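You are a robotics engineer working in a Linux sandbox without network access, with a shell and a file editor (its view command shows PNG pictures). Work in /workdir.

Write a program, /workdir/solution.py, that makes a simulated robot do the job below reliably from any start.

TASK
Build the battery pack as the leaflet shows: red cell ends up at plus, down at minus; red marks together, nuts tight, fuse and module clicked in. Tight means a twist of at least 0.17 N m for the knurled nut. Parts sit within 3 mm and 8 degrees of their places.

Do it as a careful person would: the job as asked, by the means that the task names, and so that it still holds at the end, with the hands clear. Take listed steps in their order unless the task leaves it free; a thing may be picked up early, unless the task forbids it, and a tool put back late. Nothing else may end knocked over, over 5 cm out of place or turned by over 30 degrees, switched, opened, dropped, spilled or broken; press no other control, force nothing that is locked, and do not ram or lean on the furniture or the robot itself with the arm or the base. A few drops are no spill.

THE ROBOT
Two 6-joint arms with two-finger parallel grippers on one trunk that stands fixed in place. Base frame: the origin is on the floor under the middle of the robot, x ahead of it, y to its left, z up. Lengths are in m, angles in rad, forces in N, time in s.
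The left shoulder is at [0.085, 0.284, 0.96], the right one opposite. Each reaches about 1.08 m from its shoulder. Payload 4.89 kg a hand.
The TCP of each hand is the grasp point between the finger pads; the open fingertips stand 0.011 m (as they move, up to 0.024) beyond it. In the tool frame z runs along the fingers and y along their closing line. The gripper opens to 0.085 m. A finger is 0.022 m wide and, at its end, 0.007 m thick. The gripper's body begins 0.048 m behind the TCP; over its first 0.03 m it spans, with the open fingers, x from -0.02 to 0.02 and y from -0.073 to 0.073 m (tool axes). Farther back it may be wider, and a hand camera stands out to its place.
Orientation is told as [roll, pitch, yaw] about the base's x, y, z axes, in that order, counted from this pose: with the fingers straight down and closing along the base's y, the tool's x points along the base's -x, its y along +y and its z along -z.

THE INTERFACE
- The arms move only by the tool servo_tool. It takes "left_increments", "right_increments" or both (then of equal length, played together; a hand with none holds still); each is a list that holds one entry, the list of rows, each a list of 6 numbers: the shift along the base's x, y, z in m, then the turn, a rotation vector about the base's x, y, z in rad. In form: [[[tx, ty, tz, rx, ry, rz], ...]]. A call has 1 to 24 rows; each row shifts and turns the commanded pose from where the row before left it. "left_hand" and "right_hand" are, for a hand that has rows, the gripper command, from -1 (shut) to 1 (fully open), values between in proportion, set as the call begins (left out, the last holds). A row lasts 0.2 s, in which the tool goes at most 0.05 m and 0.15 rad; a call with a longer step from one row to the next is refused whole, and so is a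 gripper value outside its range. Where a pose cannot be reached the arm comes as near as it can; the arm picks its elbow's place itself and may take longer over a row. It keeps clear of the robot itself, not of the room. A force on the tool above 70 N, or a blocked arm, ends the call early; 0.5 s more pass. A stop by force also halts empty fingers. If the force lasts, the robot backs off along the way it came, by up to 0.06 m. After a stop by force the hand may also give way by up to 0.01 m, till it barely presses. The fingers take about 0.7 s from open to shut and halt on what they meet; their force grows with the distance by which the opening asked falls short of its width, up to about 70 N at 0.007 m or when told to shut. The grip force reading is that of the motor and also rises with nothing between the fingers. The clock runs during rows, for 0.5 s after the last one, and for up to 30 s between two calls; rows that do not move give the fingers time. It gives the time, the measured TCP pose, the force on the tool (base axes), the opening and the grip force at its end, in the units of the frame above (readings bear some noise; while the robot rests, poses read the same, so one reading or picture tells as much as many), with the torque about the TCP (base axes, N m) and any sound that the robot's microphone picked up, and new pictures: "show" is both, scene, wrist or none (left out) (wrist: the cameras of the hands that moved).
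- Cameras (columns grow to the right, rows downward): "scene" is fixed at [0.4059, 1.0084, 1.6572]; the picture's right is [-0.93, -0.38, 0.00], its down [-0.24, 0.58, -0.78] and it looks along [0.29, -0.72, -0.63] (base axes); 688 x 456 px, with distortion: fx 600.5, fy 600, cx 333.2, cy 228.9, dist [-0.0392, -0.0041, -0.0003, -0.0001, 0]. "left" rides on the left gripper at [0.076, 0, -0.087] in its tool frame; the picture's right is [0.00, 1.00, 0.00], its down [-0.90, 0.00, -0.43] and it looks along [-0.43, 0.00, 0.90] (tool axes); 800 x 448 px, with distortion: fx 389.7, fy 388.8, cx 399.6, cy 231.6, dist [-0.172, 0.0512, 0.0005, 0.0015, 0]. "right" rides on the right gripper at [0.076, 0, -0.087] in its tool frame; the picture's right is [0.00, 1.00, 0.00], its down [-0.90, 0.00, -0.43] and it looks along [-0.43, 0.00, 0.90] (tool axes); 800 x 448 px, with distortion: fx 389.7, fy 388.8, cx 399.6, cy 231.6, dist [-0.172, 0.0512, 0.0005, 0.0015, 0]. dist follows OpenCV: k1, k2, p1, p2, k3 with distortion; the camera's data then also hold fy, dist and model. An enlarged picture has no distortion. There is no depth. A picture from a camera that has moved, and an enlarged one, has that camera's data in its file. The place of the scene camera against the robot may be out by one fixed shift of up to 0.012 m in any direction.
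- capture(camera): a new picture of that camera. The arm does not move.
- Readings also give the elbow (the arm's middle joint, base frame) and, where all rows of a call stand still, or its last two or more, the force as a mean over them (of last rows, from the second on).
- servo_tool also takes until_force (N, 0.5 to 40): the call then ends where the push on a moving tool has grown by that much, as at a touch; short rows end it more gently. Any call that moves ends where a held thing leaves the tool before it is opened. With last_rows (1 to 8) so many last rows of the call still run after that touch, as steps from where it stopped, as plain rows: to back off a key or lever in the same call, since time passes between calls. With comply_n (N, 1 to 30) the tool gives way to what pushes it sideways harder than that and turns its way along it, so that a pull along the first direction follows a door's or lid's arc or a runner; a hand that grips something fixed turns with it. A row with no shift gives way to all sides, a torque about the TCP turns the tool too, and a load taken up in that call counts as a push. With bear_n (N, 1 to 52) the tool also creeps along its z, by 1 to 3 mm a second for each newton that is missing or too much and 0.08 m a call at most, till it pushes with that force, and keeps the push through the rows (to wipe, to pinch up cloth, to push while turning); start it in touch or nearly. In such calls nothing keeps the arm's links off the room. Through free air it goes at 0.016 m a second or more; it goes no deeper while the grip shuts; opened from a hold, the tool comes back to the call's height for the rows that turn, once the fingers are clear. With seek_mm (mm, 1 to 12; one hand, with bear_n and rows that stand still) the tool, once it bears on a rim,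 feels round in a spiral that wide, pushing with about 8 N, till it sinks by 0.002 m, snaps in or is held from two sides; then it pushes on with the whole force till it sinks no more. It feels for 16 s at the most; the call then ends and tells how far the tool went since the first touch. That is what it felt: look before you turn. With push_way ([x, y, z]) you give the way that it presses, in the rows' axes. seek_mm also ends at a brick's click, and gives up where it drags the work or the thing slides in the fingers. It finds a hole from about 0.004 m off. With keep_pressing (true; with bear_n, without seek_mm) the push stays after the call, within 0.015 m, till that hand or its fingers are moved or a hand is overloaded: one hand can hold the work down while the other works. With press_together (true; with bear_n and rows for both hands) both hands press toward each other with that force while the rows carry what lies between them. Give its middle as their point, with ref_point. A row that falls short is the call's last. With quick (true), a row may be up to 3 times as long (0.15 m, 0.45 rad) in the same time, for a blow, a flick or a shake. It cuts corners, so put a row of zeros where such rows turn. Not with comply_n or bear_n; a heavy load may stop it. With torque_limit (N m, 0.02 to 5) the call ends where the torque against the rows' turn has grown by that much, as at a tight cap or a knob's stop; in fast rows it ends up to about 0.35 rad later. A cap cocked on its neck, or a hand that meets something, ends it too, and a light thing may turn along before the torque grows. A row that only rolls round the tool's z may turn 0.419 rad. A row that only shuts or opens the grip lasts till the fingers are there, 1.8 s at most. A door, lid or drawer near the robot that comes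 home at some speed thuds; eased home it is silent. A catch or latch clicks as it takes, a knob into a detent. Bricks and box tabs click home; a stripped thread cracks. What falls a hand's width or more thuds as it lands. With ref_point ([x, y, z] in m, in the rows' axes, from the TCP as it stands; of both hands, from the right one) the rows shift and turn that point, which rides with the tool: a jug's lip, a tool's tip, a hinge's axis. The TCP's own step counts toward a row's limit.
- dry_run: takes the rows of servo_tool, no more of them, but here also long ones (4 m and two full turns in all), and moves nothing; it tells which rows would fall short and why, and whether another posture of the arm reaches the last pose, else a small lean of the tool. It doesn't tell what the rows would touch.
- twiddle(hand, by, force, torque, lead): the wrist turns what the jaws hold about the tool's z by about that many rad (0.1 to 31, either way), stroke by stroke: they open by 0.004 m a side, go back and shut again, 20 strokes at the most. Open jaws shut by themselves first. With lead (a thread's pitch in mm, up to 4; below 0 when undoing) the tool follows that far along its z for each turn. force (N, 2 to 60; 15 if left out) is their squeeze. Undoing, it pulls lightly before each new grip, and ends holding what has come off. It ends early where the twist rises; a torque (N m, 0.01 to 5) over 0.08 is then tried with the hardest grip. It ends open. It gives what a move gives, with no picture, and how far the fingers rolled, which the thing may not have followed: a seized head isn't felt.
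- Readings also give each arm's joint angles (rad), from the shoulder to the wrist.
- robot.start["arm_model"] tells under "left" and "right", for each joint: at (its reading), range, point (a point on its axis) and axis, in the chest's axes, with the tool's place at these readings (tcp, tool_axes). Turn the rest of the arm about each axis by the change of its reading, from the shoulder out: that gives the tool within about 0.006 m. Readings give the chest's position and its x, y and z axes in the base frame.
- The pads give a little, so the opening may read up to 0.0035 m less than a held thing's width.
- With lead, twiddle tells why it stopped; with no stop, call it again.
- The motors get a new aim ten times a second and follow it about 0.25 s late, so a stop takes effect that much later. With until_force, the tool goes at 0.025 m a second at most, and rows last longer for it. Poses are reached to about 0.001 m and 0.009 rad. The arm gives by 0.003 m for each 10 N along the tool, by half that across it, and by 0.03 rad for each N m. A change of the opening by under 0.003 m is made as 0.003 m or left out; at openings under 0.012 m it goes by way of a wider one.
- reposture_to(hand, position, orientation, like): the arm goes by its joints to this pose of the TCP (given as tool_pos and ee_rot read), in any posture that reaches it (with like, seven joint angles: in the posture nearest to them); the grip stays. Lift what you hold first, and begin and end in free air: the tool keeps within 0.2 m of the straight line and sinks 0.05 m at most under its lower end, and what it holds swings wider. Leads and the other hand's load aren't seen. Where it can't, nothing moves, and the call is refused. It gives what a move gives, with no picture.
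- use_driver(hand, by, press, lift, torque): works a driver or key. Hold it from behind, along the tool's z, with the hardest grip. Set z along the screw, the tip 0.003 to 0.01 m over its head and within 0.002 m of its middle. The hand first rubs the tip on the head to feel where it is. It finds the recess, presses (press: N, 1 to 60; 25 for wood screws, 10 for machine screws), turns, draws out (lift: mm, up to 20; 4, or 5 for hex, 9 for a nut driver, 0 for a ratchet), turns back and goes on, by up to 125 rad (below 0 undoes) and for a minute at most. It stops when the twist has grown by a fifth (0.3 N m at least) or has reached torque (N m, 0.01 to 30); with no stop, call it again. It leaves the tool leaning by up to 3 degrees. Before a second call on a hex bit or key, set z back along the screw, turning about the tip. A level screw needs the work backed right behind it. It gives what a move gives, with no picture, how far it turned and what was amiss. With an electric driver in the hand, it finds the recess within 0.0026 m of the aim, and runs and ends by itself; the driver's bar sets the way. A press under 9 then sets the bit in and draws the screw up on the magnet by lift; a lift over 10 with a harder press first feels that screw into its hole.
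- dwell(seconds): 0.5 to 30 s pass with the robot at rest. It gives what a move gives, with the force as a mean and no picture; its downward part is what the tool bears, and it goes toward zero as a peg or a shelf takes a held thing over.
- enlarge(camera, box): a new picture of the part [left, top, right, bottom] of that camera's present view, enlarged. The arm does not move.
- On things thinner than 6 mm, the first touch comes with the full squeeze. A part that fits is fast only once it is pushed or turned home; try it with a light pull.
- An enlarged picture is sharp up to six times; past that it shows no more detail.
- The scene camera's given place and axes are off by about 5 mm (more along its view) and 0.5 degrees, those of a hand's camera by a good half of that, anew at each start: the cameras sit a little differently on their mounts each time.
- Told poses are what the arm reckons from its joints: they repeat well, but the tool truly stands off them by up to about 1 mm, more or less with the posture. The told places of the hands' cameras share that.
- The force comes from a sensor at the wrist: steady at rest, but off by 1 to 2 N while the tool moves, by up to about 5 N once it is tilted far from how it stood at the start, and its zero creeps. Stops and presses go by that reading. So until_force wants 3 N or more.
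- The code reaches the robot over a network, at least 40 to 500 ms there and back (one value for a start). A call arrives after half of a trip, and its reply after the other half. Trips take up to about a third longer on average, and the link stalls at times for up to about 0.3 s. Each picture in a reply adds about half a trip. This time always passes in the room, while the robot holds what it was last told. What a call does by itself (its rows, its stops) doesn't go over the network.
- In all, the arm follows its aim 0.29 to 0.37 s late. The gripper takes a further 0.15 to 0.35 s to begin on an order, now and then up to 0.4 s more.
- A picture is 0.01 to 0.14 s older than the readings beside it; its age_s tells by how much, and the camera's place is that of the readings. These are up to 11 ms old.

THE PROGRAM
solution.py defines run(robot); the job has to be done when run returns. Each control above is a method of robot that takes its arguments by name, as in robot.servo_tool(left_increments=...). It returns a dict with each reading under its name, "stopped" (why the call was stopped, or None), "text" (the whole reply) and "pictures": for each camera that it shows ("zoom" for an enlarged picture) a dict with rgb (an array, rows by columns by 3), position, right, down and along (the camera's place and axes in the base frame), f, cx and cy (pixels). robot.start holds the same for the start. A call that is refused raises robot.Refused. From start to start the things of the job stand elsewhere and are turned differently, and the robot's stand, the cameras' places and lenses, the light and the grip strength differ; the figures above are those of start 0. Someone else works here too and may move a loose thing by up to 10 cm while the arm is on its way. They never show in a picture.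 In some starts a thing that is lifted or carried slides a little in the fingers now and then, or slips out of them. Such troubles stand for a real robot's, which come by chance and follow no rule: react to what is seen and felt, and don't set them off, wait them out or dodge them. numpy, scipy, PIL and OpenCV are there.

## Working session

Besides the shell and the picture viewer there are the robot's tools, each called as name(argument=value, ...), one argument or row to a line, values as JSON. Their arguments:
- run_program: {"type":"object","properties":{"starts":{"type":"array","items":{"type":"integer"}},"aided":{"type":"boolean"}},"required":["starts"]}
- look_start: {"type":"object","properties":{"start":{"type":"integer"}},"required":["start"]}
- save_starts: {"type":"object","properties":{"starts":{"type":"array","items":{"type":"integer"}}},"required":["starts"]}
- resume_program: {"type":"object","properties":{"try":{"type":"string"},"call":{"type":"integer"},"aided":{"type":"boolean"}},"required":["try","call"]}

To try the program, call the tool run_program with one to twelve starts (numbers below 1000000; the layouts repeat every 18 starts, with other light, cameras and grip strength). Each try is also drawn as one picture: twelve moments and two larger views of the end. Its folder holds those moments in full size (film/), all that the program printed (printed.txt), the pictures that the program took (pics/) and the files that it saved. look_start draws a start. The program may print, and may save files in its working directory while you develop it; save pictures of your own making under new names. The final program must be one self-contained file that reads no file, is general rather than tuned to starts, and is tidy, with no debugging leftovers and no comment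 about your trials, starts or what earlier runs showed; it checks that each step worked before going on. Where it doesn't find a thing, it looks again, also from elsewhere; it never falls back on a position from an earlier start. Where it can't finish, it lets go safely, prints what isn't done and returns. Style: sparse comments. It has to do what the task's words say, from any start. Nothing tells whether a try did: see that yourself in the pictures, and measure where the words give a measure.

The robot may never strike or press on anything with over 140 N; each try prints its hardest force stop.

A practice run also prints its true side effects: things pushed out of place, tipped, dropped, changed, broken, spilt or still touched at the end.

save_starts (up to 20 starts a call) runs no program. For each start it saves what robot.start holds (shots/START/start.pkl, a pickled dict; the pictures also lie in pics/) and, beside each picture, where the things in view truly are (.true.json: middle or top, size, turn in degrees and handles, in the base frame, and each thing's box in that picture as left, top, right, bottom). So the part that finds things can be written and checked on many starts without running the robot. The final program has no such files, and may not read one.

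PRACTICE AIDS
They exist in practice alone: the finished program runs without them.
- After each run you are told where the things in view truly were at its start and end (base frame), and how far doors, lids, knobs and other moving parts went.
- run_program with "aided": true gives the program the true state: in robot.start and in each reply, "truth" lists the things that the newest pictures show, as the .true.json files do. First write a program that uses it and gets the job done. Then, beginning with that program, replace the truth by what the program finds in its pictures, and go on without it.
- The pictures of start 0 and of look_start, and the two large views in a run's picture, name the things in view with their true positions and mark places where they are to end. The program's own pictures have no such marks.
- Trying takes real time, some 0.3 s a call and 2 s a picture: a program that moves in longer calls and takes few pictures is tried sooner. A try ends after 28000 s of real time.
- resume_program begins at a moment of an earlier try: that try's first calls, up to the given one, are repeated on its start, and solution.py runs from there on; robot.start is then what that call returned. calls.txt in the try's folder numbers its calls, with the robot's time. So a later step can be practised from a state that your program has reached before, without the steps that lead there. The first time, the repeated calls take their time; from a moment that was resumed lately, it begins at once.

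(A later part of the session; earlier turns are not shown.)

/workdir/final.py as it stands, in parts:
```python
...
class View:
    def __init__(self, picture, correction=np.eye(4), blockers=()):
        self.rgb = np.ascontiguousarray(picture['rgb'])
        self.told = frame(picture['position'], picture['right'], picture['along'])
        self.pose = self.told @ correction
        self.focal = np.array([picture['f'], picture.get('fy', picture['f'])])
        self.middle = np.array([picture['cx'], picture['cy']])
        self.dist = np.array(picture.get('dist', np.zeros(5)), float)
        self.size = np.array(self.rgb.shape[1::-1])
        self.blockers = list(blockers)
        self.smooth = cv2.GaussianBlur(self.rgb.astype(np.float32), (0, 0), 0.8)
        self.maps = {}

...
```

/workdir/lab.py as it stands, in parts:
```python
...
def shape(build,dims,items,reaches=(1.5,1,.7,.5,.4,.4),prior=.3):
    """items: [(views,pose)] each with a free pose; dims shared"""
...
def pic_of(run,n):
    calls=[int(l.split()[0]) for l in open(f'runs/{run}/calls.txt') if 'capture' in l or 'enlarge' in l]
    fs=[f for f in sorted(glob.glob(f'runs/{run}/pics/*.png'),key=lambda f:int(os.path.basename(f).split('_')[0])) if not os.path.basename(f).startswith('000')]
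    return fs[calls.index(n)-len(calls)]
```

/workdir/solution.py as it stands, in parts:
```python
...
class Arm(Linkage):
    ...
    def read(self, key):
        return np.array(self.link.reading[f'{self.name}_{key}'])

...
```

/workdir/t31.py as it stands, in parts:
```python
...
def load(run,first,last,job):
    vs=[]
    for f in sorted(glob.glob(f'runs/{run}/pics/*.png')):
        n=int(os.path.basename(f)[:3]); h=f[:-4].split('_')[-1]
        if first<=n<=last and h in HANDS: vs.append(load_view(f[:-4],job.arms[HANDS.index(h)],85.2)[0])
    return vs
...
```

```bash
cd /workdir && cat src/60_job.py
```

```text
# ---------------------------------------------------------------- handling

Seat = namedtuple('Seat', 'label part pose rims short')
SQUEEZE, STROKES, ATTEMPTS = 8, 9, 10
SEATED, NUT_GRIP, OVER_PLATE = 2.2 * MM, 1.2 * MM, 16 * MM
NUT_TORQUE, SLIP_TORQUE, PLUG_FORCE = 0.25, 0.195, 50
LANDMARKS = {HOLDER: [HOLDER], SPACER: [HOLDER, CELL, SPACER], PLATE: [PLATE]}


def seats(plus_columns):
    """The leaflet's steps. rims: the heights over its seat at which a part must find its way in. short: how early it may be let go."""
    def seat(label, part, x, y, z, rims, short, over=np.eye(4)):
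        return Seat(label, part, shift(x * MM, y * MM, z * MM) @ over, np.array(rims) * MM, short * MM)

    cells = [seat(f'cell at x {x}, y {y}', CELL, x, y, 11, [24], 4, np.eye(4) if y in plus_columns else FLIPPED)
             for y in COLUMNS[::-1] for x in ROWS]
    return (cells + [seat(f'sleeve at y {y}', SLEEVE, 0, y, 13, [60], 40) for y in STUDS] + [seat('spacer', SPACER, 0, 0, 26, [34, 20], 15)]
            + [seat(f'guard at x {x}', GUARD, x, 0, 11, [24], 16) for x in SLOTS] + [seat('contact plate', PLATE, 0, 0, 46, [14], 0)]
            + [seat(f'nut at y {y}', NUT, 0, y, 57, [9], 9) for y in STUDS]
            + [seat('fuse', FUSE, 0, 21, 66, [12], 7), seat('module', MODULE, 0, -19, 66, [12], 7)])


class Job(Bench):
    visited = False
    fumbles = 0

    def endings(self, planner, seat):
        """The grabs that suit the seat. A nut is tipped a little where no upright hand reaches its stud."""
        goal = self.pack @ seat.pose
        if seat.part is not NUT:
            def blind(grab):
                return (goal @ grab.twin @ grab.hold.pose @ grab.arm.mount)[2, 2] > -0.45

            return {key: grab._replace(cost=grab.cost + BLIND_COST * blind(grab)) for key, grab in planner.grabs(goal, None, (3, 2), seat.short).items()}
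        outward = min((goal[:3, 3] - arm.base for arm in self.arms), key=np.linalg.norm)
        for tilt in (0, 3, 4.5, 6):
            tip = turn(unit(np.cross(outward, Z)), tilt)
            grabs = {key: grab._replace(twin=tip @ grab.twin) for key, grab in planner.grabs(goal @ tip, HOLDS[NUT][:2], (3, 2), seat.short).items()
                     if grab.arm.solve(raised(goal @ tip @ grab.twin @ grab.hold.pose, HOVER))[1] < 2}
            if grabs:
                break
        return grabs

    def choose(self, seat, things):
        """Of these loose parts the one that is easiest to bring to the seat, and the first leg of its way."""
        options = []
        for thing in things:
            thing.pose = raised(squared_up(thing.part, thing.pose), max(level_at(self.pack, thing.pose[:3, 3]) - thing.bottom, 0))
        for relaying, spare in ((False, False), (True, False), (True, True)):
            for thing in things:
                planner = Planner(seat.part, self.arms, self.pack, self.terrain(thing))
                short = max(seat.short * (distance(thing.pose, self.pack @ seat.pose) < 0.015), 1.2 * MM)
                start = planner.grabs(thing.as_gripped, HOLDS[seat.part] + SPARE_HOLDS[seat.part] * spare, (7, 3.5, 2, 1) if spare else (7, 3.5), short)
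                end = self.endings(planner, seat) if start else {}
                leg = planner.relay(start, end, thing.pose[:3, 3]) if relaying and end else planner.link(start, end, None)
                if leg:
                    options.append((leg, thing, planner))
            if any(relaying or option[0].cost < BLIND_COST for option in options):
                return min(options, key=lambda option: option[0].cost)

    def close_on(self, arm, thing, hold):
        arm.set_opening(hold.width - SQUEEZE)
        note('closed', arm.opening, arm.read('grasp_force'), arm.read('force'))
        if not hold.width - 4.5 < arm.opening < hold.width + 2:
            raise Trouble(f'the fingers missed the {thing.part.name}')
        arm.held, arm.hold, arm.grasp = thing, hold, inverse(arm.pose) @ thing.pose
        arm.grasp = shift(y=(inverse(hold.pose) - arm.grasp)[1, 3]) @ arm.grasp

    def reach_for(self, thing, grab):
        """Brings the open fingers round a part; down to the ground for a lying guard."""
        arm, hold = grab.arm, grab.hold
        thing.pose = thing.pose @ grab.twin
        lift = self.lift_for(thing.as_gripped @ hold.pose, hand_cloud(OPEN, round(hold.width)), HOVER, thing)
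        self.go(arm, raised(thing.as_gripped @ hold.pose, lift))
        if not self.confirm(thing, arm.look()):
            raise Trouble(f'the {thing.part.name} is not where it was')
        tool = raised(thing.as_gripped @ hold.pose, grab.short)
        if thing.part is NUT:
            # A leaning pad covers little of a nut, so it reaches farther where there is room.
            farther = shift(*3.5 * MM * tool[:3, 2] * (1, 1, 0)) @ tool
            tool = farther if self.terrain(thing).rise(apply(farther, hand_cloud(grab.opening, round(hold.width))), TIGHT) < 0 else tool
        arm.line(raised(tool, lift - grab.short), 0.01, grab.opening)
        if arm.feel(raised(tool, -9 * MM * thing.flat)):
            note('touched', between(tool, arm.pose) / MM, arm.read('force'))
            if between(tool, arm.pose)[2] > 4 * MM:
                raise Trouble(f'the fingers met something on the way to the {thing.part.name}')
            arm.line(raised(arm.pose, 1.5 * MM))
            note('eased', between(tool, arm.pose) / MM, arm.read('force'))

    def pick(self, thing, grab):
        arm, hold = grab.arm, copy.copy(grab.hold)
        self.fumbles += 1
        self.reach_for(thing, grab)
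        if thing.flat:
            hold.width = np.ptp(apply(thing.pose, GUARD.cloud) @ arm.pose[:3, 1]) / MM
        self.close_on(arm, thing, hold)
        self.fumbles = 0
        arm.line(raised(arm.pose, self.lift_for(arm.pose, arm.cloud(), 0.02, thing)), 0.02)
        if thing.flat:
            self.regard(arm, arm.look(), cant=12)
            if abs(arm.grasp[1, 0]) > 0.25:
                raise Trouble('the guard hangs askew in the fingers')

    def regard(self, arm, view, others=(), cant=1.5):
        """Measures how the held part sits in the fingers, where it may have slid."""
        part, tool = arm.held.part, arm.pose
        if part is GUARD and abs(arm.grasp[1, 0]) > 0.9:
            pose, quality = edge_on(tool, arm.grasp, view)
        else:
            pose, quality = in_fingers(part, tool, arm.grasp, view, others, cant)
        note('  regard', quality, between(arm.grasp, inverse(tool) @ pose) / MM)
        if quality < 0.25:
            raise Trouble(f'the {part.name} is not in the fingers as it was')
        arm.grasp = inverse(tool) @ pose

    def hand_over(self, giver, taker, meeting):
        a, b, thing = giver.arm, taker.arm, giver.arm.held
        terrain = self.terrain()
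        if distance(a.pose, b.pose) > 0.2 and b.side * (b.pose - meeting.pose)[1, 3] < 0.22:
            self.park(b)
        a.travel(a.route(meeting.pose @ inverse(a.grasp), terrain, b))
        thing.pose = a.pose @ a.grasp @ meeting.twin
        b.travel(b.route(thing.pose @ taker.hold.pose @ shift(z=-0.06), terrain, a))
        others = [(finger_pieces(a.opening * MM), a.pose)]
        thing.pose, quality = fit(thing.part.pieces, thing.pose, [b.look()], (3, 3, 3, 3, 3, 3), 5 * MM, others=others)
        note('handover', round(quality, 2), between(a.pose @ a.grasp @ meeting.twin, thing.pose) / MM)
        if quality < 0.25:
            raise Trouble(f'the {thing.part.name} is not in the fingers as it was')
        tool = thing.pose @ taker.hold.pose
        b.line(tool @ shift(z=-0.06), 0.01, taker.hold.width + 2 * PASSING_GAP)
        if b.feel(tool) and distance(b.pose, tool) > 3 * MM:
            raise Trouble('the hands met')
        self.close_on(b, thing, taker.hold)
        a.held = None
        a.set_opening(giver.hold.width + 2 * PASSING_GAP)
        a.line(a.pose @ shift(z=-0.08))

    def landmark(self, pack):
        """What the pack is located by: the holder, or the parts that cover it. Gives its pieces, its place and the other parts."""
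        stack = [(HOLDER, np.eye(4)), *self.built]
        top, place = [entry for entry in stack if entry[0] in LANDMARKS][-1]
        pieces = [piece.moved(inverse(place) @ pose) for part, pose in stack if part in LANDMARKS[top] for piece in part.pieces]
        return pieces, place, [(part.pieces, pack @ pose) for part, pose in stack if part not in LANDMARKS[top]]

    def locate_pack(self, view, pack, others=()):
        """Where the pack is as this picture has it."""
        pieces, place, built = self.landmark(pack)
        others = [*others, *built]
        pose, quality = track(pieces, pack @ place, [view], (2, 2, 0.7, 0.1, 0.1, 0.3), others=others)
        note('pack', round(quality, 2), between(self.pack @ place, pose) / MM)
        count = quality * len(outline(pieces, pose, view, others)[0])
        return pose @ inverse(place) if quality > 0.55 and count > 50 or quality > 0.4 and count > 200 else pack

    def check_board(self, view):
        """The board slides easily, and takes the pack and the loose parts along."""
        pieces, place, _ = self.landmark(self.pack)
        pose = slid_to(pieces, self.pack @ place, view)
        note('board', between(self.pack @ place, pose) / MM)
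        if distance(self.pack @ place, pose) > 4 * MM:
            self.pack = levelled(pose @ inverse(place))
            raise Trouble('the board has slid')

    def regard_aside(self, arm, pack):
        """Measures with the other hand's camera how the held part hangs over the pack. Gives by how much that had been misjudged.

        A hand's own camera cannot tell a slide along its line of sight, and may report one that never was."""
        view, part, held = self.side_view(arm), arm.held.part, arm.pose @ arm.grasp
        if view:
            view.pose = pack @ inverse(self.locate_pack(view, pack, [(part.pieces, held)])) @ view.pose
            pieces, guesses = (part.pieces[:1], [held]) if part is GUARD else (part.pieces, [held, arm.pose @ inverse(arm.hold.pose)])
            pose, quality = max((between_pads(pieces, guess, arm.pose[:3, :3], view, self.fixed()) for guess in guesses), key=lambda entry: entry[1])
            note('  aside', quality, between(held, pose) / MM)
            if quality > 0.4:
                arm.grasp = inverse(arm.pose) @ pose
        return np.linalg.norm(apply(held, part.cloud) - apply(arm.pose @ arm.grasp, part.cloud), axis=1).max()

    def take_aim(self, grab, seat, pack):
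        """Measures the held part and the pack in one picture. Gives the pack's pose."""
        arm, view = grab.arm, grab.arm.look()
        self.regard(arm, view, self.fixed())
        if seat.part is NUT:
            square = inverse(grab.hold.pose)
            if angle(arm.grasp[:3, 2], square[:3, 2]) > 10:
                raise Trouble('the nut sits askew in the fingers')
            arm.grasp = shift(*(arm.grasp - square)[:3, 3]) @ square
        return self.locate_pack(view, pack, [(seat.part.pieces, arm.pose @ arm.grasp)])

    def align(self, grab, seat):
        """Brings the held part just over its seat; a guard comes down wide of the spacer. Gives the tool's pose with the part home."""
        def home():
            return pack @ seat.pose @ grab.twin @ inverse(arm.grasp)

        arm, pack, low = grab.arm, self.pack, seat.rims[0] + 4 * MM
        wide = shift(*pack[:3, 0] * np.sign(seat.pose[0, 3]) * 2.5 * MM * (seat.part is GUARD))
        lift = self.lift_for(home(), np.vstack([arm.cloud(), hand_cloud(OPEN, round(grab.hold.width))]), HOVER, arm.held)
        self.go(arm, raised(home(), lift))
        pack = self.take_aim(grab, seat, pack)
        if seat.part is GUARD:
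            self.regard_aside(arm, pack)
        arm.settle(raised(wide @ home(), lift))
        if arm.feel(raised(wide @ home(), low)):
            raise Trouble(f'the {seat.part.name} met something on its way down')
        pack = self.take_aim(grab, seat, pack)
        for _ in range(3):
            misjudged = self.regard_aside(arm, pack) if seat.part in PLUGS else 0
            arm.settle(raised(home(), low))
            note('aligned', between(arm.pose, raised(home(), low)) / MM)
            if misjudged < 3 * MM:
                return home()
        raise Trouble(f'the {seat.part.name} cannot be aimed')

    def sink(self, arm, home, seat, depth):
        """Lowers the held part till it is this far from home, feeling for the way in wherever it bears on a rim."""
        past_rims = seat.rims[-1] - 5 * MM
        for _ in range(3):
            arm.feel(raised(arm.aim, depth - between(home, arm.pose)[2] - 3.5 * MM * (not depth)), 10, step=0.004)
            note('sunk', depth / MM, between(home, arm.pose) / MM, arm.read('force'), arm.read('torque') * 10)
            height = before = between(home, arm.pose)[2]
            if height > depth + 2.5 * MM:
                height = between(home, arm.push(10, comply_n=2)[0])[2]
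            if height > max(before - 2 * MM, depth + 2.5 * MM, past_rims):
                height = between(home, arm.push(8, seek_mm=3)[0])[2]
                note('seek', between(home, arm.pose) / MM)
            if height < max(depth + 2.5 * MM, min(depth + 6 * MM, past_rims)):
                return
            if height > before - 2 * MM:
                break
        raise Trouble(f'the {arm.held.part.name} does not go in')

    def release(self, arm, opening):
        thing = arm.held
        thing.pose, arm.held = arm.pose @ arm.grasp, None
        arm.set_opening(opening)
        arm.line(raised(arm.pose, self.lift_for(arm.pose, hand_cloud(OPEN, round(opening)), 0.04, None)), 0.02)

    def sighting(self, seat, view):
        """The pose of the part on or over its seat, in the pack's frame; None if the picture does not show it there."""
        part, views = seat.part, [view]
        pack = self.locate_pack(view, self.pack, [(part.pieces, self.pack @ seat.pose)])
        others = [(HOLDER.pieces, pack)] + [(built.pieces, pack @ pose) for built, pose in self.built]
        offsets = np.arange(-1.2 * MM, seat.rims[0] + 3 * MM, 0.4 * MM)[:, None] * Z
        pose = scan(part.pieces, pack @ seat.pose, views, offsets, others)[1]
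        guesses = [pose, pose @ FLIPPED] if part is CELL else [pose]
        fits = [fit(part.pieces, guess, views, (0.5, 0.5, 3, 2, 2, 1), 1.5 * MM, others=others) for guess in guesses]
        worth, pose = max(((likeness(part, *entry, views, others), entry[0]) for entry in fits), key=lambda entry: entry[0])
        note('seated', round(worth, 2), between(pack @ seat.pose, pose) / MM)
        return inverse(pack) @ pose if worth > (0.35 if part.probes else 0.25) else None

    def inspect(self, seat):
        """Like sighting, from other sides."""
        looming = Thing(seat.part, raised(self.pack @ seat.pose, seat.rims[0]))
        self.loose.append(looming)
        try:
            for view in self.close_ups(apply(self.pack, seat.pose[:3, 3]) + 0.02 * Z, 0.09, 4, looming):
                self.check_board(view)
                if (pose := self.sighting(seat, view)) is not None:
                    return pose
        finally:
            self.loose.remove(looming)

    def press(self, seat, force):
        """Presses a part down with the shut fingertips. Gives how far above its seat it stays; None if they feel nothing there."""
        top = apply(self.pack, np.r_[seat.pose[:2, 3], apply(seat.pose, seat.part.cloud)[:, 2].max()])
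        stands = []
        for arm, yaw, lean in itertools.product(self.arms, range(0, 360, 90), (0, 8, -8, 16, -16)):
            tool = pointing(top, yaw, lean) @ shift(-8 * MM * np.sign(lean), 0, -fingertip(0))
            stands.append((arm.solve(raised(tool, HOVER))[1] + abs(lean) / 8 + 5 * distance(arm.pose, tool)
                           + np.linalg.norm(between(arm.pose, tool)[3:]) / 10, arm, tool))
        _, arm, tool = min(stands, key=lambda stand: stand[0])
        self.go(arm, raised(tool, HOVER))
        arm.set_opening(0)
        touched = arm.feel(raised(tool, -7 * MM), 5)
        note('press touch', between(tool, arm.pose) / MM, arm.read('force'), touched)
        height = between(tool, arm.push(force, 2 + force // 5, comply_n=2)[0] if touched else arm.pose)[2]
        note('pressed', height / MM)
        arm.line(raised(tool, HOVER), 0.02)
        return height if height > -4.5 * MM else None

    def start_thread(self, arm):
        """Presses the held nut onto its stud and gives it a first turn about its own axis."""
        arm.feel(raised(arm.aim, -6 * MM), 4, step=0.003)
        arm.line(raised(arm.pose, -1.5 * MM))
        arm.held = None
        arm.roll(1, None, 8, shift(*arm.grasp[:2, 3]), torque_limit=0.1)
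        note('first stroke', arm.grasp[:3, 3] / MM, arm.read('force'), arm.read('torque') * 1000, arm.opening)

    def draw_tight(self, arm, width, idle):
        """Turns the gripped nut on in small steps. True once the wrist feels the full twist; a weak grip slips, so less will do if felt thrice."""
        twists = [0, 0]
        for _ in range(30):
            twists.append(arm.read('torque')[2] - idle)
            note('  twist', twists[-1] * 1000, arm.roll_left(arm.pose, 1), arm.opening, arm.read('grasp_force'), arm.read('force'))
            if twists[-1] > NUT_TORQUE or arm.roll_left(arm.aim, 1) < 3:
                break
            arm.play([arm.aim, arm.aim @ turn(Z, 6 if twists[-1] < NUT_TORQUE / 2 else 3)], width - SQUEEZE)
        return arm.opening > width - 2 and (twists[-1] > NUT_TORQUE or sorted(twists)[-3] > SLIP_TORQUE)

    def regrip(self, arm, grip, opening):
        """Brings the open fingers round the nut for a new stroke. They roll back above the parts that stand beside it."""
        height = between(grip, arm.aim)[2]
        arm.set_opening(opening)
        arm.line(raised(arm.aim, max(OVER_PLATE - height, 0)))
        arm.roll(-1)
        arm.settle(raised(grip, max(OVER_PLATE, height)))
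        if arm.feel(grip):
            raise Trouble('the fingers met something on the way to the nut')
        note('again', between(grip, arm.pose)[:3] / MM, arm.read('force'), arm.read('torque') * 1000)

    def screw_down(self, arm, grip, hold, fresh):
        """Turns the nut till it is tight. One that never bites and comes off at a light pull lies on its wrong face."""
        width = hold.width
        for stroke in range(STROKES):
            self.regrip(arm, grip, width + 5)
            idle = arm.read('torque')[2]
            squeeze, step = (3, 23) if fresh and stroke < 5 else (4, 8)
            met = arm.roll(1, width - squeeze, step, torque_limit=0.1)
            note('stroke', between(grip, arm.pose)[:3] / MM, arm.read('force'), arm.read('torque') * 1000, idle * 1000, arm.opening, arm.read('grasp_force'), arm.roll_left(arm.pose, 1), met)
            if arm.opening < width - 2:
                self.visited = fresh
                raise Trouble('the nut is not on its stud')
            if met and self.draw_tight(arm, width, idle):
                arm.set_opening(width + 5)
                note('released', (arm.read('torque')[2] - idle) * 1000)
                return arm.line(raised(arm.pose, HOVER), 0.02)
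        hold = mirrored(hold)
        nut = Thing(NUT, raised(arm.pose @ inverse(hold.pose), -NUT_GRIP))
        self.close_on(arm, nut, hold)
        if arm.feel(raised(arm.pose, 0.025), 5, step=0.002):
            arm.held = None
            raise Trouble('the nut does not come tight')
        self.loose.append(nut)
        raise Trouble('the nut does not bite and is to be turned over')

    def wound_back(self, grab, seat):
        """The same grab on a nut, with the wrist rolled back for a full stroke."""
        wound = turn(Z, -grab.arm.roll_left(self.pack @ seat.pose @ grab.twin @ grab.hold.pose, -1))
        return grab._replace(twin=grab.twin @ grab.hold.pose @ wound @ inverse(grab.hold.pose))

    def retighten(self, seat):
        grabs = self.endings(Planner(NUT, self.arms, self.pack, Terrain(self.pack, self.fixed())), seat)
        if not grabs:
            raise Trouble('the nut is out of reach')
        grab = self.wound_back(min(grabs.values(), key=lambda grab: grab.cost), seat)
        arm, place = grab.arm, raised(seat.pose, NUT_GRIP) @ grab.twin @ grab.hold.pose
        self.go(arm, raised(self.pack @ place, HOVER - NUT_GRIP))
        grip = self.locate_pack(arm.look(), self.pack) @ place
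        self.screw_down(arm, grip, grab.hold, False)

    def install(self, grab, seat):
        arm, thing, width = grab.arm, grab.arm.held, grab.hold.width
        if seat.part is NUT:
            grab = self.wound_back(grab, seat)
        self.visited = True
        home = self.align(grab, seat)
        if seat.part is NUT:
            self.sink(arm, home, seat, 5.3 * MM)
            grip = raised(home @ arm.grasp @ grab.hold.pose, NUT_GRIP)
            self.start_thread(arm)
            self.screw_down(arm, grip, grab.hold, True)
        elif seat.part in PLUGS:
            self.sink(arm, home, seat, 7.5 * MM)
            loaded, heard = arm.push(PLUG_FORCE, 12, comply_n=3)
            note('plugged', between(home, loaded) / MM, heard)
            if between(home, loaded)[2] > 5 * MM and not heard:
                raise Trouble(f'the {seat.part.name} does not go in')
            self.release(arm, width + 4)
        else:
            self.sink(arm, home, seat, grab.short)
            self.release(arm, grab.opening)
        self.loose.remove(thing)
        return arm

    def set_down(self, grab, goal):
        arm, thing = grab.arm, grab.arm.held
        tool = goal @ grab.twin @ inverse(arm.grasp)
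        lift = self.lift_for(tool, np.vstack([arm.cloud(), hand_cloud(OPEN, round(grab.hold.width))]), HOVER, thing)
        self.go(arm, raised(tool, lift))
        self.regard(arm, arm.look())
        tool = goal @ grab.twin @ inverse(arm.grasp)
        arm.line(raised(tool, lift))
        arm.feel(raised(tool, -3 * MM))
        note('set down', between(tool, arm.pose) / MM)
        if between(tool, arm.pose)[2] > 7.5 * MM:
            raise Trouble(f'the {thing.part.name} met something on its way down')
        self.release(arm, grab.opening)
        if not self.confirm(thing, arm.look()):
            raise Trouble(f'the {thing.part.name} did not stay where it was put')

    def push_clear(self, things):
        """Pushes one of these parts to where the fingers can get hold of it."""
        shoves = [(shove, thing) for thing in things if (shove := Planner(thing.part, self.arms, self.pack, self.terrain(thing)).shove(thing))]
        if not shoves:
            raise Trouble(f'the {things[0].part.name} lies where no hand can take it')
        (_, arm, bearing, start, end), thing = min(shoves, key=lambda entry: entry[0].cost)
        note('shove', show(thing.pose), arm.name, show(start), show(end))
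        self.go(arm, raised(start, self.lift_for(start, hand_cloud(OPEN, 0), HOVER, None)))
        arm.set_opening(0)
        touched = arm.feel(raised(start, -5 * MM))
        height = (between(start, arm.pose)[2] + 1.5 * MM) * touched
        if height > 3.5 * MM:
            arm.mishaps[bearing] += 1
            raise Trouble(f'the fingers met something on the way to the {thing.part.name}')
        arm.line(raised(start, height))
        arm.mishaps[bearing] += arm.feel(raised(end, height), 6)
        note('shoved', between(end, arm.pose) / MM, arm.read('force'))
        arm.line(shift(*3 * MM * unit(between(end, start)[:3])) @ arm.pose)
        arm.line(raised(arm.pose, self.lift_for(arm.pose, hand_cloud(OPEN, 0), HOVER, None)), 0.02)

    def bring(self, seat, things):
        """Takes one of these parts to the seat, setting it down on the way if need be. Gives the arm that did so."""
        for _ in range(8):
            if not things:
                raise Trouble(f'no {seat.part.name} was found')
            choice = self.choose(seat, things) if self.fumbles < 4 else None
            if choice is None:
                self.fumbles = 0
                self.push_clear(things)
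                self.survey(lost=seat.part)
                things = self.lying(seat.part)
                continue
            leg, thing, planner = choice
            note('plan', seat.label, show(thing.pose), round(leg.cost, 2), [(g.arm.name, g.hold.lean, g.opening, round(g.short / MM, 1)) for g in leg.grabs],
                 leg.goal is not None and show(leg.goal))
            try:
                self.pick(thing, leg.grabs[0])
                for giver, taker in zip(leg.grabs, leg.grabs[1:]):
                    if giver.arm is not taker.arm:
                        self.hand_over(giver, taker, planner.meeting(giver, taker))
                if leg.goal is None:
                    return self.install(leg.grabs[-1], seat)
                self.set_down(leg.grabs[-1], leg.goal)
            except Trouble:
                for arm in self.arms:
                    arm.mishaps.update({grab.hold for grab in leg.grabs if grab.arm is arm})
                raise
            things = [thing]
        raise Trouble(f'the {seat.part.name} cannot be turned the right way')

    def back_off(self, arm):
        if distance(arm.pose, self.other(arm).pose) < 0.07 and arm.held is None:
            arm.line(arm.pose @ shift(z=-0.08))
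        else:
            self.rise(arm)

    def put_aside(self, arm):
        """Sets what the hand holds on an open stretch of the mat."""
        terrain, other = Terrain(self.pack, self.things()), self.other(arm)
        self.park(other)
        for _, tool in sorted(Planner(arm.held.part, [arm], self.pack, terrain).unloadings(arm), key=lambda way: way[0])[:20]:
            over = raised(tool, self.lift_for(tool, arm.cloud(), 0.03, None))
            poses = arm.route(over, terrain, other) if np.isfinite(arm.solve(over)[1]) else None
            if poses is not None:
                arm.travel(poses)
                arm.feel(raised(tool, -0.015))
                return self.release(arm, arm.hold.width + 14)
        raise Trouble(f'there is no room for the {arm.held.part.name}')

    def let_go(self):
        """Empties both hands safely, wherever they were stopped."""
        for arm in self.arms:
            if arm.held and (arm.opening < max(arm.hold.width - 4.5, 1) or arm.held is self.other(arm).held):
                arm.held = None
        for arm in sorted(self.arms, key=lambda arm: arm.held is not None):
            if arm.held is None and arm.opening < OPEN - 3:
                arm.set_opening(arm.opening + 6)
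            self.back_off(arm)
            if arm.held:
                self.put_aside(arm)

    def is_home(self, seat, pose):
        """Whether the part seen at this pose sits as it should. Guards, plugs and what stands high are pressed home and judged by feel."""
        if pose[2, 2] * seat.pose[2, 2] < 0:
            return False
        height = pose[2, 3] - seat.pose[2, 3]
        if seat.part in (GUARD, *PLUGS) or seat.part not in PLAIN and height > SEATED:
            height = self.press(seat, PLUG_FORCE if seat.part in PLUGS else 12)
        if height is None:
            self.visited = False
            raise Trouble(f'the {seat.part.name} is not where it seemed to be')
        # A sleeve's play on its stud looks like height.
        return height < SEATED * (2 if seat.part is SLEEVE else 1)

    def attempt(self, seat, again):
        strays = []
        if again:
            self.let_go()
            self.surveyed = False
            pose = self.inspect(seat) if self.visited else None
            if pose is not None and seat.part is NUT:
                self.retighten(seat)
                pose = self.inspect(seat)
            if pose is not None and self.is_home(seat, pose):
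                return
            strays = [] if pose is None else [Thing(seat.part, self.pack @ pose)]
        if not self.surveyed:
            self.survey(strays, seat.part if again else None)
        arm = self.bring(seat, strays or self.lying(seat.part))
        pose = self.sighting(seat, arm.look())
        if pose is None:
            pose = self.inspect(seat)
        if pose is None or not self.is_home(seat, pose):
            raise Trouble(f'the {seat.part.name} does not sit in its place')

    def achieve(self, seat):
        self.visited = False
        for arm in self.arms:
            arm.mishaps.clear()
        persist(f'putting in the {seat.label}', ATTEMPTS, lambda again: self.attempt(seat, again))
        self.built.append((seat.part, seat.pose))

    def prepare(self):
        for arm in self.arms:
            if arm.opening < OPEN - 3:
                arm.set_opening(OPEN)
        self.find_holder()
        for arm in self.arms:
            self.calibrate(arm)

    def withdraw(self):
        self.let_go()
        for arm in self.arms:
            self.park(arm)


def persist(label, attempts, step):
    for count in range(attempts):
        try:
            return step(count > 0)
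        except Trouble as trouble:
            print(f'While {label}: {trouble}.')
    raise Trouble(f'Gave up {label}.')


def run(robot):
    job = Job(robot)
    try:
        try:
            persist('finding the holder', 3, lambda again: job.prepare())
            for seat in seats(job.plus_columns):
                job.achieve(seat)
        finally:
            persist('clearing the hands', 3, lambda again: job.withdraw())
    except Trouble as trouble:
        print(trouble)
    undone = [seat.label for seat in seats(job.plus_columns)[len(job.built):]]
    print('Not done: ' + '; '.join(undone) + '.' if undone else 'The battery pack is built.')
```

```bash
cd /workdir && cat > t81.py <<'EOF'
import glob, json, sys, numpy as np, cv2
HS={0:(.83,.02),7:(.83,.02),2:(.78,-.13),4:(.78,.02),14:(.88,.07),16:(.88,.07),17:(.78,-.08)}
for k in (1,5,8,9,10,11,12): HS[k]=(.78,-.03)
for k in (3,6,13,15): HS[k]=(.83,.07)
def ortho(f,H,z):
    c=json.load(open(f[:-4]+'.json')); im=cv2.imread(f)
    xs=np.linspace(.06,-.06,240); ys=np.linspace(.09,-.09,360)
    P=np.stack(np.broadcast_arrays(H[0]+xs[:,None],H[1]+ys[None,:],z),-1)-np.array(c['position'])
    d=P@np.array(c['along']); u=P@np.array(c['right'])/d; v=P@np.array(c['down'])/d
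    k=c.get('dist') or [0]*5; r2=u*u+v*v; g=1+k[0]*r2+k[1]*r2*r2
    U=(u*g*c['f']+c['cx']).astype('f4'); V=(v*g*c.get('fy',c['f'])+c['cy']).astype('f4')
    ok=(d>0)&(U>0)&(V>0)&(U<im.shape[1])&(V<im.shape[0])&(r2<2)
    o=cv2.remap(im,U,V,cv2.INTER_LINEAR); o[~ok]=0
    return o,ok,c
tiles=[]
for run in sorted(glob.glob('runs/06[45]_start*')):
    s=int(run.split('start')[1]); H=HS[s%18]
    fs=sorted((f for f in glob.glob(run+'/pics/*.png') if 'left' in f or 'right' in f),key=lambda f:int(f.split('/')[-1].split('_')[0]))
    cand=[]
    for f in fs:
        o,ok,c=ortho(f,H,.824)
        core=o[60:180,70:290].astype(int)
        if ok[60:180,70:290].mean()<.999: continue
        b,g,r=core[...,0],core[...,1],core[...,2]
        blue=((b>r+60)&(b>g+45)).mean()
        if blue>.12: break
        seen=0
        for x in (22,-22):
            for y in (39,13,-13,-39):
                p=o[120-2*x-14:120-2*x+14,180-2*y-14:180-2*y+14].astype(int)
                seen+=((p[...,1]>p[...,0]+15)&(p[...,1]>p[...,2]+15)|(p[...,2]>p[...,1]+50)|(p.min(-1)>110)).mean()>.45
        cand.append((seen,f,o))
    best=max(cand[-14:],key=lambda e:(e[0],int(e[1].split('/')[-1].split('_')[0])))
    o=best[2].copy(); cv2.putText(o,f"{s} {best[1].split('/')[-1]}",(4,14),0,.5,(0,255,255),1); tiles.append(o); print(s,best[0],best[1])
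while len(tiles)%4: tiles.append(np.zeros_like(tiles[0]))
cv2.imwrite('pics/polarity_check.png',np.vstack([np.hstack(tiles[i:i+4]) for i in range(0,len(tiles),4)]))
EOF
python3 t81.py
```

```text
235 8 runs/064_start235/pics/352_left.png
239 8 runs/064_start239/pics/353_left.png
247 5 runs/064_start247/pics/035_right.png
252 8 runs/064_start252/pics/361_right.png
254 8 runs/064_start254/pics/391_right.png
256 8 runs/065_start256/pics/337_left.png
259 7 runs/065_start259/pics/055_left.png
262 8 runs/065_start262/pics/356_right.png
266 8 runs/065_start266/pics/316_left.png
269 8 runs/065_start269/pics/500_left.png
```

View /workdir/pics/polarity_check.png

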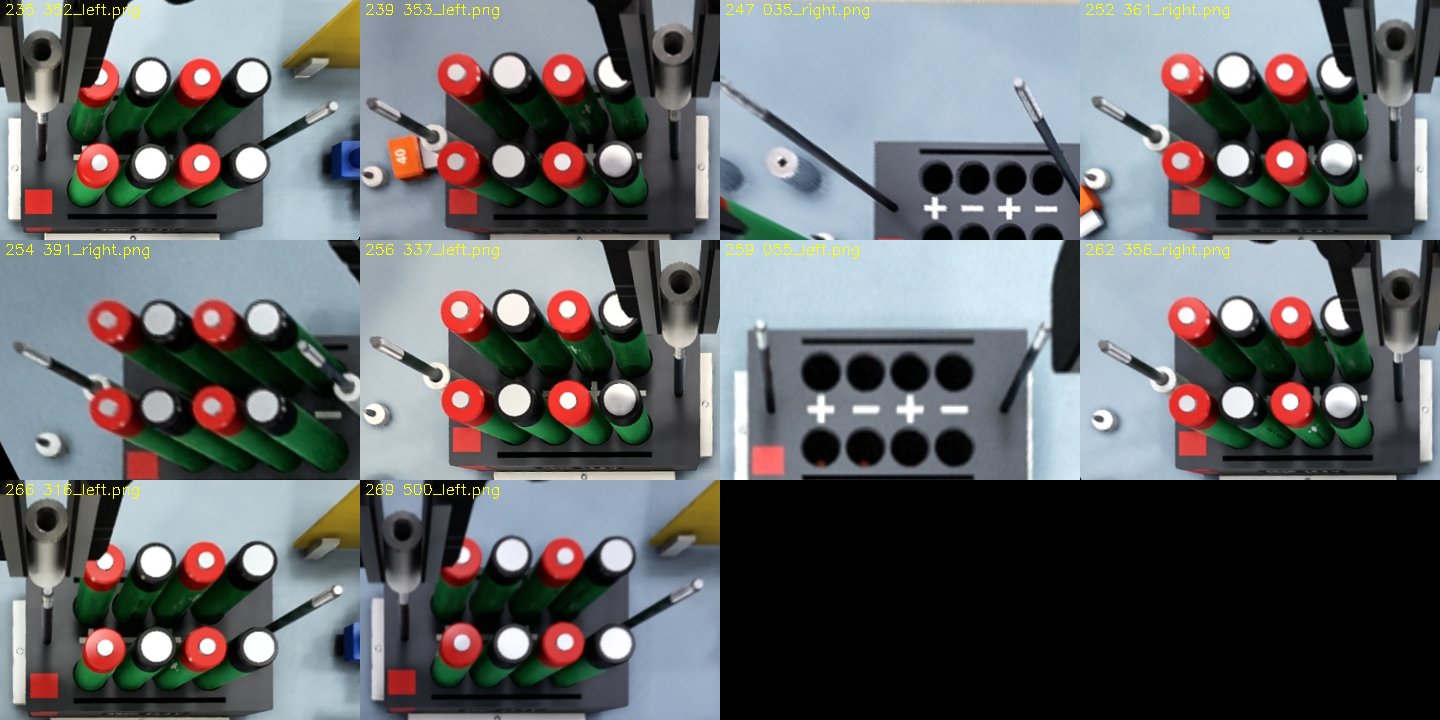

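```bash
cd /workdir && sed -e "s/blue=((b>r+60)&(b>g+45)).mean()/blue=((b>2*r+30)\&(b>1.5*g+20)).mean()/" -e "s#runs/06\[45\]_start\*')#runs/064_start247')+glob.glob('runs/065_start259')#" -e "s/polarity_check/polarity_check2/" t81.py > t82.py && python3 t82.py
cat > t83.py <<'EOF'
src=open('t81.py').read().split('tiles=[]')[0]; exec(src)
tiles=[]
for run in sorted(glob.glob('runs/06[45]_start*')):
    s=int(run.split('start')[1]); H=HS[s%18]
    fs=sorted((f for f in glob.glob(run+'/pics/*.png') if 'left' in f or 'right' in f),key=lambda f:int(f.split('/')[-1].split('_')[0]))
    f=fs[-1]; o,ok,c=ortho(f,H,.835)
    cv2.putText(o,f"{s} {f.split('/')[-1]}",(4,14),0,.5,(0,255,255),1); tiles.append(o)
while len(tiles)%4: tiles.append(np.zeros_like(tiles[0]))
cv2.imwrite('pics/end_check.png',np.vstack([np.hstack(tiles[i:i+4]) for i in range(0,len(tiles),4)]))
EOF
python3 t83.py; for r in runs/06[45]_start*; do echo "== $r"; cat $r/printed.txt | cut -c1-150; cmp $r/solution.py solution.py; done
```

```text
247 5 runs/064_start247/pics/035_right.png
259 8 runs/065_start259/pics/324_left.png
== runs/064_start235
While putting in the cell at x -22, y -39: the right arm was stopped: stopped in row 3 (right hand): the held thing left the tool; the commanded pose 
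The battery pack is built.
== runs/064_start239
The battery pack is built.
== runs/064_start247
While putting in the nut at y 68: the nut is not where it was.
The battery pack is built.
== runs/064_start252
The battery pack is built.
== runs/064_start254
While putting in the spacer: the right arm was stopped: stopped in row 2 (right hand): the held thing left the tool; the commanded pose is now the mea
While putting in the module: the right arm was stopped: stopped in row 10 (right hand): the held thing left the tool; the commanded pose is now the me
The battery pack is built.
== runs/065_start256
The battery pack is built.
== runs/065_start259
While putting in the guard at x -40: the right arm was stopped: stopped in row 3 (right hand): the held thing left the tool; the commanded pose is now
While putting in the guard at x -40: the guard is not where it was.
While putting in the guard at x -40: the guard is not where it was.
While putting in the guard at x -40: the guard is not where it was.
While putting in the guard at x -40: the guard is not where it was.
While putting in the nut at y 68: the left arm was stopped: stopped in row 8 (left hand): the held thing left the tool; the commanded pose is now the 
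While putting in the nut at y 68: the nut sits askew in the fingers.
While putting in the nut at y -68: the left arm was stopped: stopped in row 7 (left hand): the held thing left the tool; the commanded pose is now the
The battery pack is built.
== runs/065_start262
The battery pack is built.
== runs/065_start266
The battery pack is built.
== runs/065_start269
While putting in the cell at x -22, y -39: the right arm was stopped: stopped in row 6 (right hand): the held thing left the tool; the commanded pose 
While putting in the cell at x -22, y -39: there is no free way for the left arm.
While putting in the cell at x 22, y -13: the right arm was stopped: stopped in row 3 (right hand): the held thing left the tool; the commanded pose i
While putting in the cell at x 22, y 39: the left arm was stopped: stopped in row 10 (left hand): the held thing left the tool; the commanded pose is 
While putting in the nut at y -68: the left arm was stopped: stopped in row 19 (left hand): the held thing left the tool; the commanded pose is now th
While putting in the module: the right arm was stopped: stopped in row 12 (right hand): the held thing left the tool; the commanded pose is now the me
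The battery pack is built.
```

```bash
cd /workdir && cat > t84.py <<'EOF'
src=open('t81.py').read().split('tiles=[]')[0]; exec(src)
tiles=[]
for run,lo,hi in (('runs/064_start247',250,430),('runs/065_start259',320,326)):
    s=int(run.split('start')[1]); H=HS[s%18]
    fs=sorted((f for f in glob.glob(run+'/pics/*.png') if 'left' in f or 'right' in f),key=lambda f:int(f.split('/')[-1].split('_')[0]))
    for f in fs:
        n=int(f.split('/')[-1].split('_')[0])
        o,ok,c=ortho(f,H,.824)
        if lo<=n<=hi and ok[60:180,70:290].mean()>.999:
            cv2.putText(o,f"{s} {f.split('/')[-1]}",(4,14),0,.6,(0,255,255),2); tiles.append(cv2.resize(o,(240,160),interpolation=cv2.INTER_AREA))
while len(tiles)%6: tiles.append(np.zeros_like(tiles[0]))
cv2.imwrite('pics/polarity_check3.png',np.vstack([np.hstack(tiles[i:i+6]) for i in range(0,len(tiles),6)]))
EOF
python3 t84.py
```

```text
(no output)
```

View /workdir/pics/polarity_check3.png

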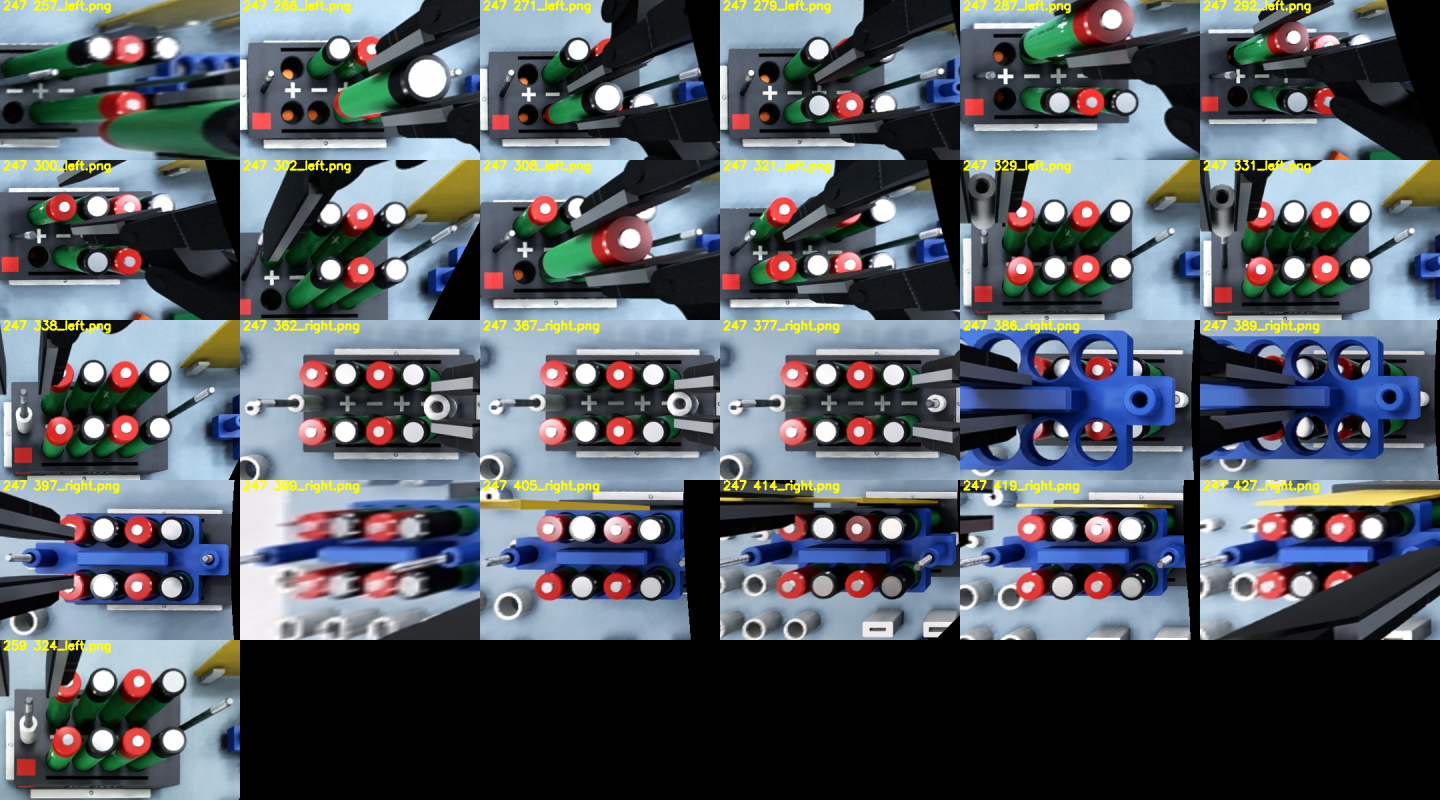

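View /workdir/pics/end_check.png

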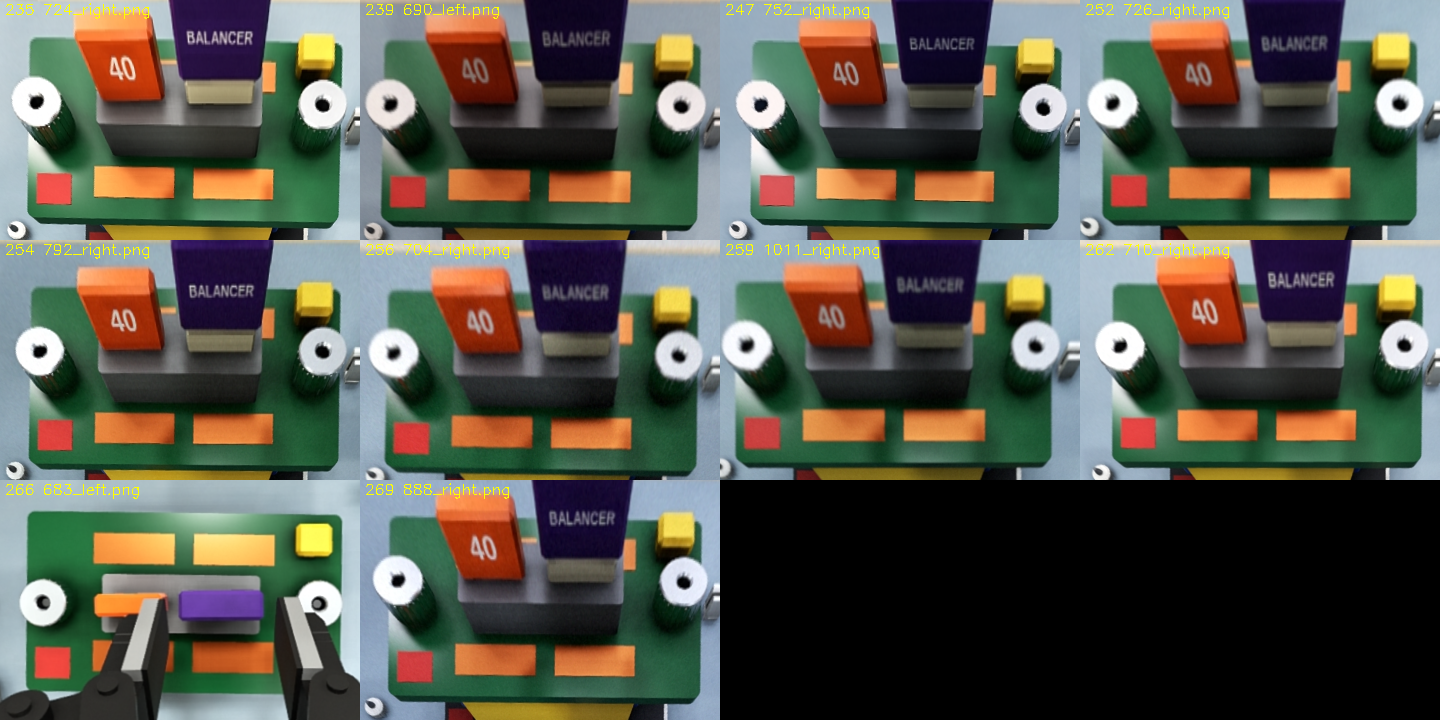

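```bash
cd /workdir && python3 - <<'EOF'
import glob, json, cv2, numpy as np
run='runs/065_start259'
calls=[l.split() for l in open(run+'/calls.txt')]
fs=sorted(glob.glob(run+'/pics/*.png'),key=lambda f:int(f.split('/')[-1].split('_')[0]))
print(json.load(open(fs[200][:-4]+'.json')).keys())
sel=[f for f in fs if 375<=int(f.split('/')[-1].split('_')[0])<=640 and 'zoom' not in f]
print(len(sel))
sel=sel[::max(1,len(sel)//42+1)]
tiles=[]
for f in sel:
    im=cv2.imread(f)
    if 'scene' not in f: im=cv2.rotate(im,cv2.ROTATE_180)
    im=cv2.resize(im,(250,140),interpolation=cv2.INTER_AREA); cv2.putText(im,f.split('/')[-1][:-4],(3,12),0,.45,(0,0,255),1); tiles.append(im)
while len(tiles)%6: tiles.append(np.zeros_like(tiles[0]))
cv2.imwrite('pics/guard259.png',np.vstack([np.hstack(tiles[i:i+6]) for i in range(0,len(tiles),6)]))
EOF
sed -n 1,400p src/40_arm.py | grep -n -A22 -E "def (call|play|feel|push|roll)\b"
```

```text
dict_keys(['position', 'right', 'down', 'along', 'f', 'cx', 'cy', 'fy', 'dist', 'model', 'age_s'])
84
18:    def call(self, control, **arguments):
19-        try:
20-            reply = getattr(self.robot, control)(**arguments)
21-        except self.robot.Refused as refusal:
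22-            raise Trouble(f'{control} was refused: {refusal}')
23-        self.reading.update(reply)
24-        return reply
25-
26-
27-class Arm(Linkage):
28-    def __init__(self, link, name):
29-        super().__init__(name)
30-        self.link = link
31-        self.correction = np.eye(4)
32-        self.lens = View(link.reading['pictures'][name])
33-        self.mount = inverse(self.pose) @ self.lens.told
34-        self.aim = self.pose
35-        self.held = self.hold = self.grasp = None
36-        self.mishaps = Counter()
37-
38-    def read(self, key):
39-        return np.array(self.link.reading[f'{self.name}_{key}'])
40-
--
55:    def play(self, poses, opening=None, **options):
56-        """Steers the commanded pose through these poses. Gives the reason if that was stopped."""
57-        if opening is not None:
58-            options[f'{self.name}_hand'] = float(np.clip(opening / 42.5 - 1, -1, 1))
59-        for first in range(0, len(poses), 24):
60-            stretch = [self.aim, *poses[first:first + 24]]
61-            rows = [between(a, b).round(6).tolist() for a, b in zip(stretch, stretch[1:])]
62-            stopped = self.link.call('servo_tool', **{f'{self.name}_increments': [rows]}, **options)['stopped']
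63-            # Readings scatter round the commanded pose, so they only nudge its estimate.
64-            miss = between(stretch[-1], self.pose)
65-            self.aim = self.pose if stopped or np.linalg.norm(miss[:3]) > 1.5 * MM else nudge(stretch[-1], 0.3 * miss)
66-            if stopped:
67-                return stopped
68-
69-    def follow(self, poses, opening=None):
70-        stopped = self.play([*poses, poses[-1]], opening)
71-        if stopped:
72-            raise Trouble(f'the {self.name} arm was stopped: {stopped}')
73-        if distance(self.pose, poses[-1]) > 0.01:
74-            note('short', show(poses[0]), show(poses[-1]), show(self.pose), len(poses), self.joints, self.solve(poses[-1]), self.link.reading['text'][:600])
75-            raise Trouble(f'the {self.name} arm fell short')
76-
77-    def stretch(self, target, step):
--
94:    def feel(self, target, force=4.0, step=0.005):
95-        """Goes straight toward the target. True if it touched something on the way."""
96-        return bool(self.play(self.stretch(target, step), until_force=force))
97-
98-    def set_opening(self, width):
99-        self.play([self.aim], width)
100-
101-    def bear(self, force, rows, **options):
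102-        reply = self.link.call('servo_tool', **{f'{self.name}_increments': [[[0.0] * 6] * rows]}, bear_n=force, push_way=[0, 0, -1], **options)
103-        note('  bear', force, between(self.aim, self.pose) / MM, self.read('force'), reply.get('heard'), str(reply['stopped'])[30:90])
104-        self.aim = self.pose
105-        return reply.get('heard')
106-
107:    def push(self, force, rows=2, **options):
108-        """Bears down with this force and eases off again. Gives the lowest pose and what was heard."""
109-        heard, loaded = self.bear(force, rows, **options), self.pose
110-        for _ in range(3):
111-            if self.read('force')[2] < 8:
112-                break
113-            self.bear(4, rows, comply_n=2)
114-        return min(loaded, self.pose, key=lambda pose: pose[2, 3]), heard
115-
116-    def roll_left(self, pose, way):
117-        """How many degrees the wrist can still roll from this pose, about the tool's z (way 1) or against it (way -1)."""
118-        return np.degrees(ROLL_END + way * self.side * self.solve(pose)[0][5])
119-
120:    def roll(self, way, opening=None, step=23, pivot=np.eye(4), **options):
121-        """Sets the fingers, then rolls the wrist as far as it goes."""
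122-        degrees = way * self.roll_left(self.aim, way)
123-        angles = np.linspace(0, degrees, int(abs(degrees) / step) + 2)
124-        return self.play([self.aim @ pivot @ turn(Z, a) @ inverse(pivot) for a in angles], opening, **options)
125-
126-    def sweep(self, start, end):
127-        """Joint angles from start to end, close enough for one row each."""
128-        count = 1
129-        while True:
130-            joints = np.linspace(start, end, count + 1)
131-            poses = self.chain(joints)[0]
132-            steps = np.array([between(a, b) for a, b in zip(poses, poses[1:])])
133-            excess = max(np.linalg.norm(steps[:, :3], axis=1).max() / 0.046, np.linalg.norm(steps[:, 3:], axis=1).max() / 0.138)
134-            if excess <= 1:
135-                return joints[1:]
136-            count = max(count + 1, int(count * excess))
137-
138-    def cloud(self):
139-        opening = max(round(self.opening), 0)
140-        if self.held is None:
141-            return hand_cloud(OPEN, min(opening, OPEN))[::3]
142-        return np.vstack([hand_cloud(opening, opening)[::3], apply(self.grasp, self.held.part.cloud)])
```

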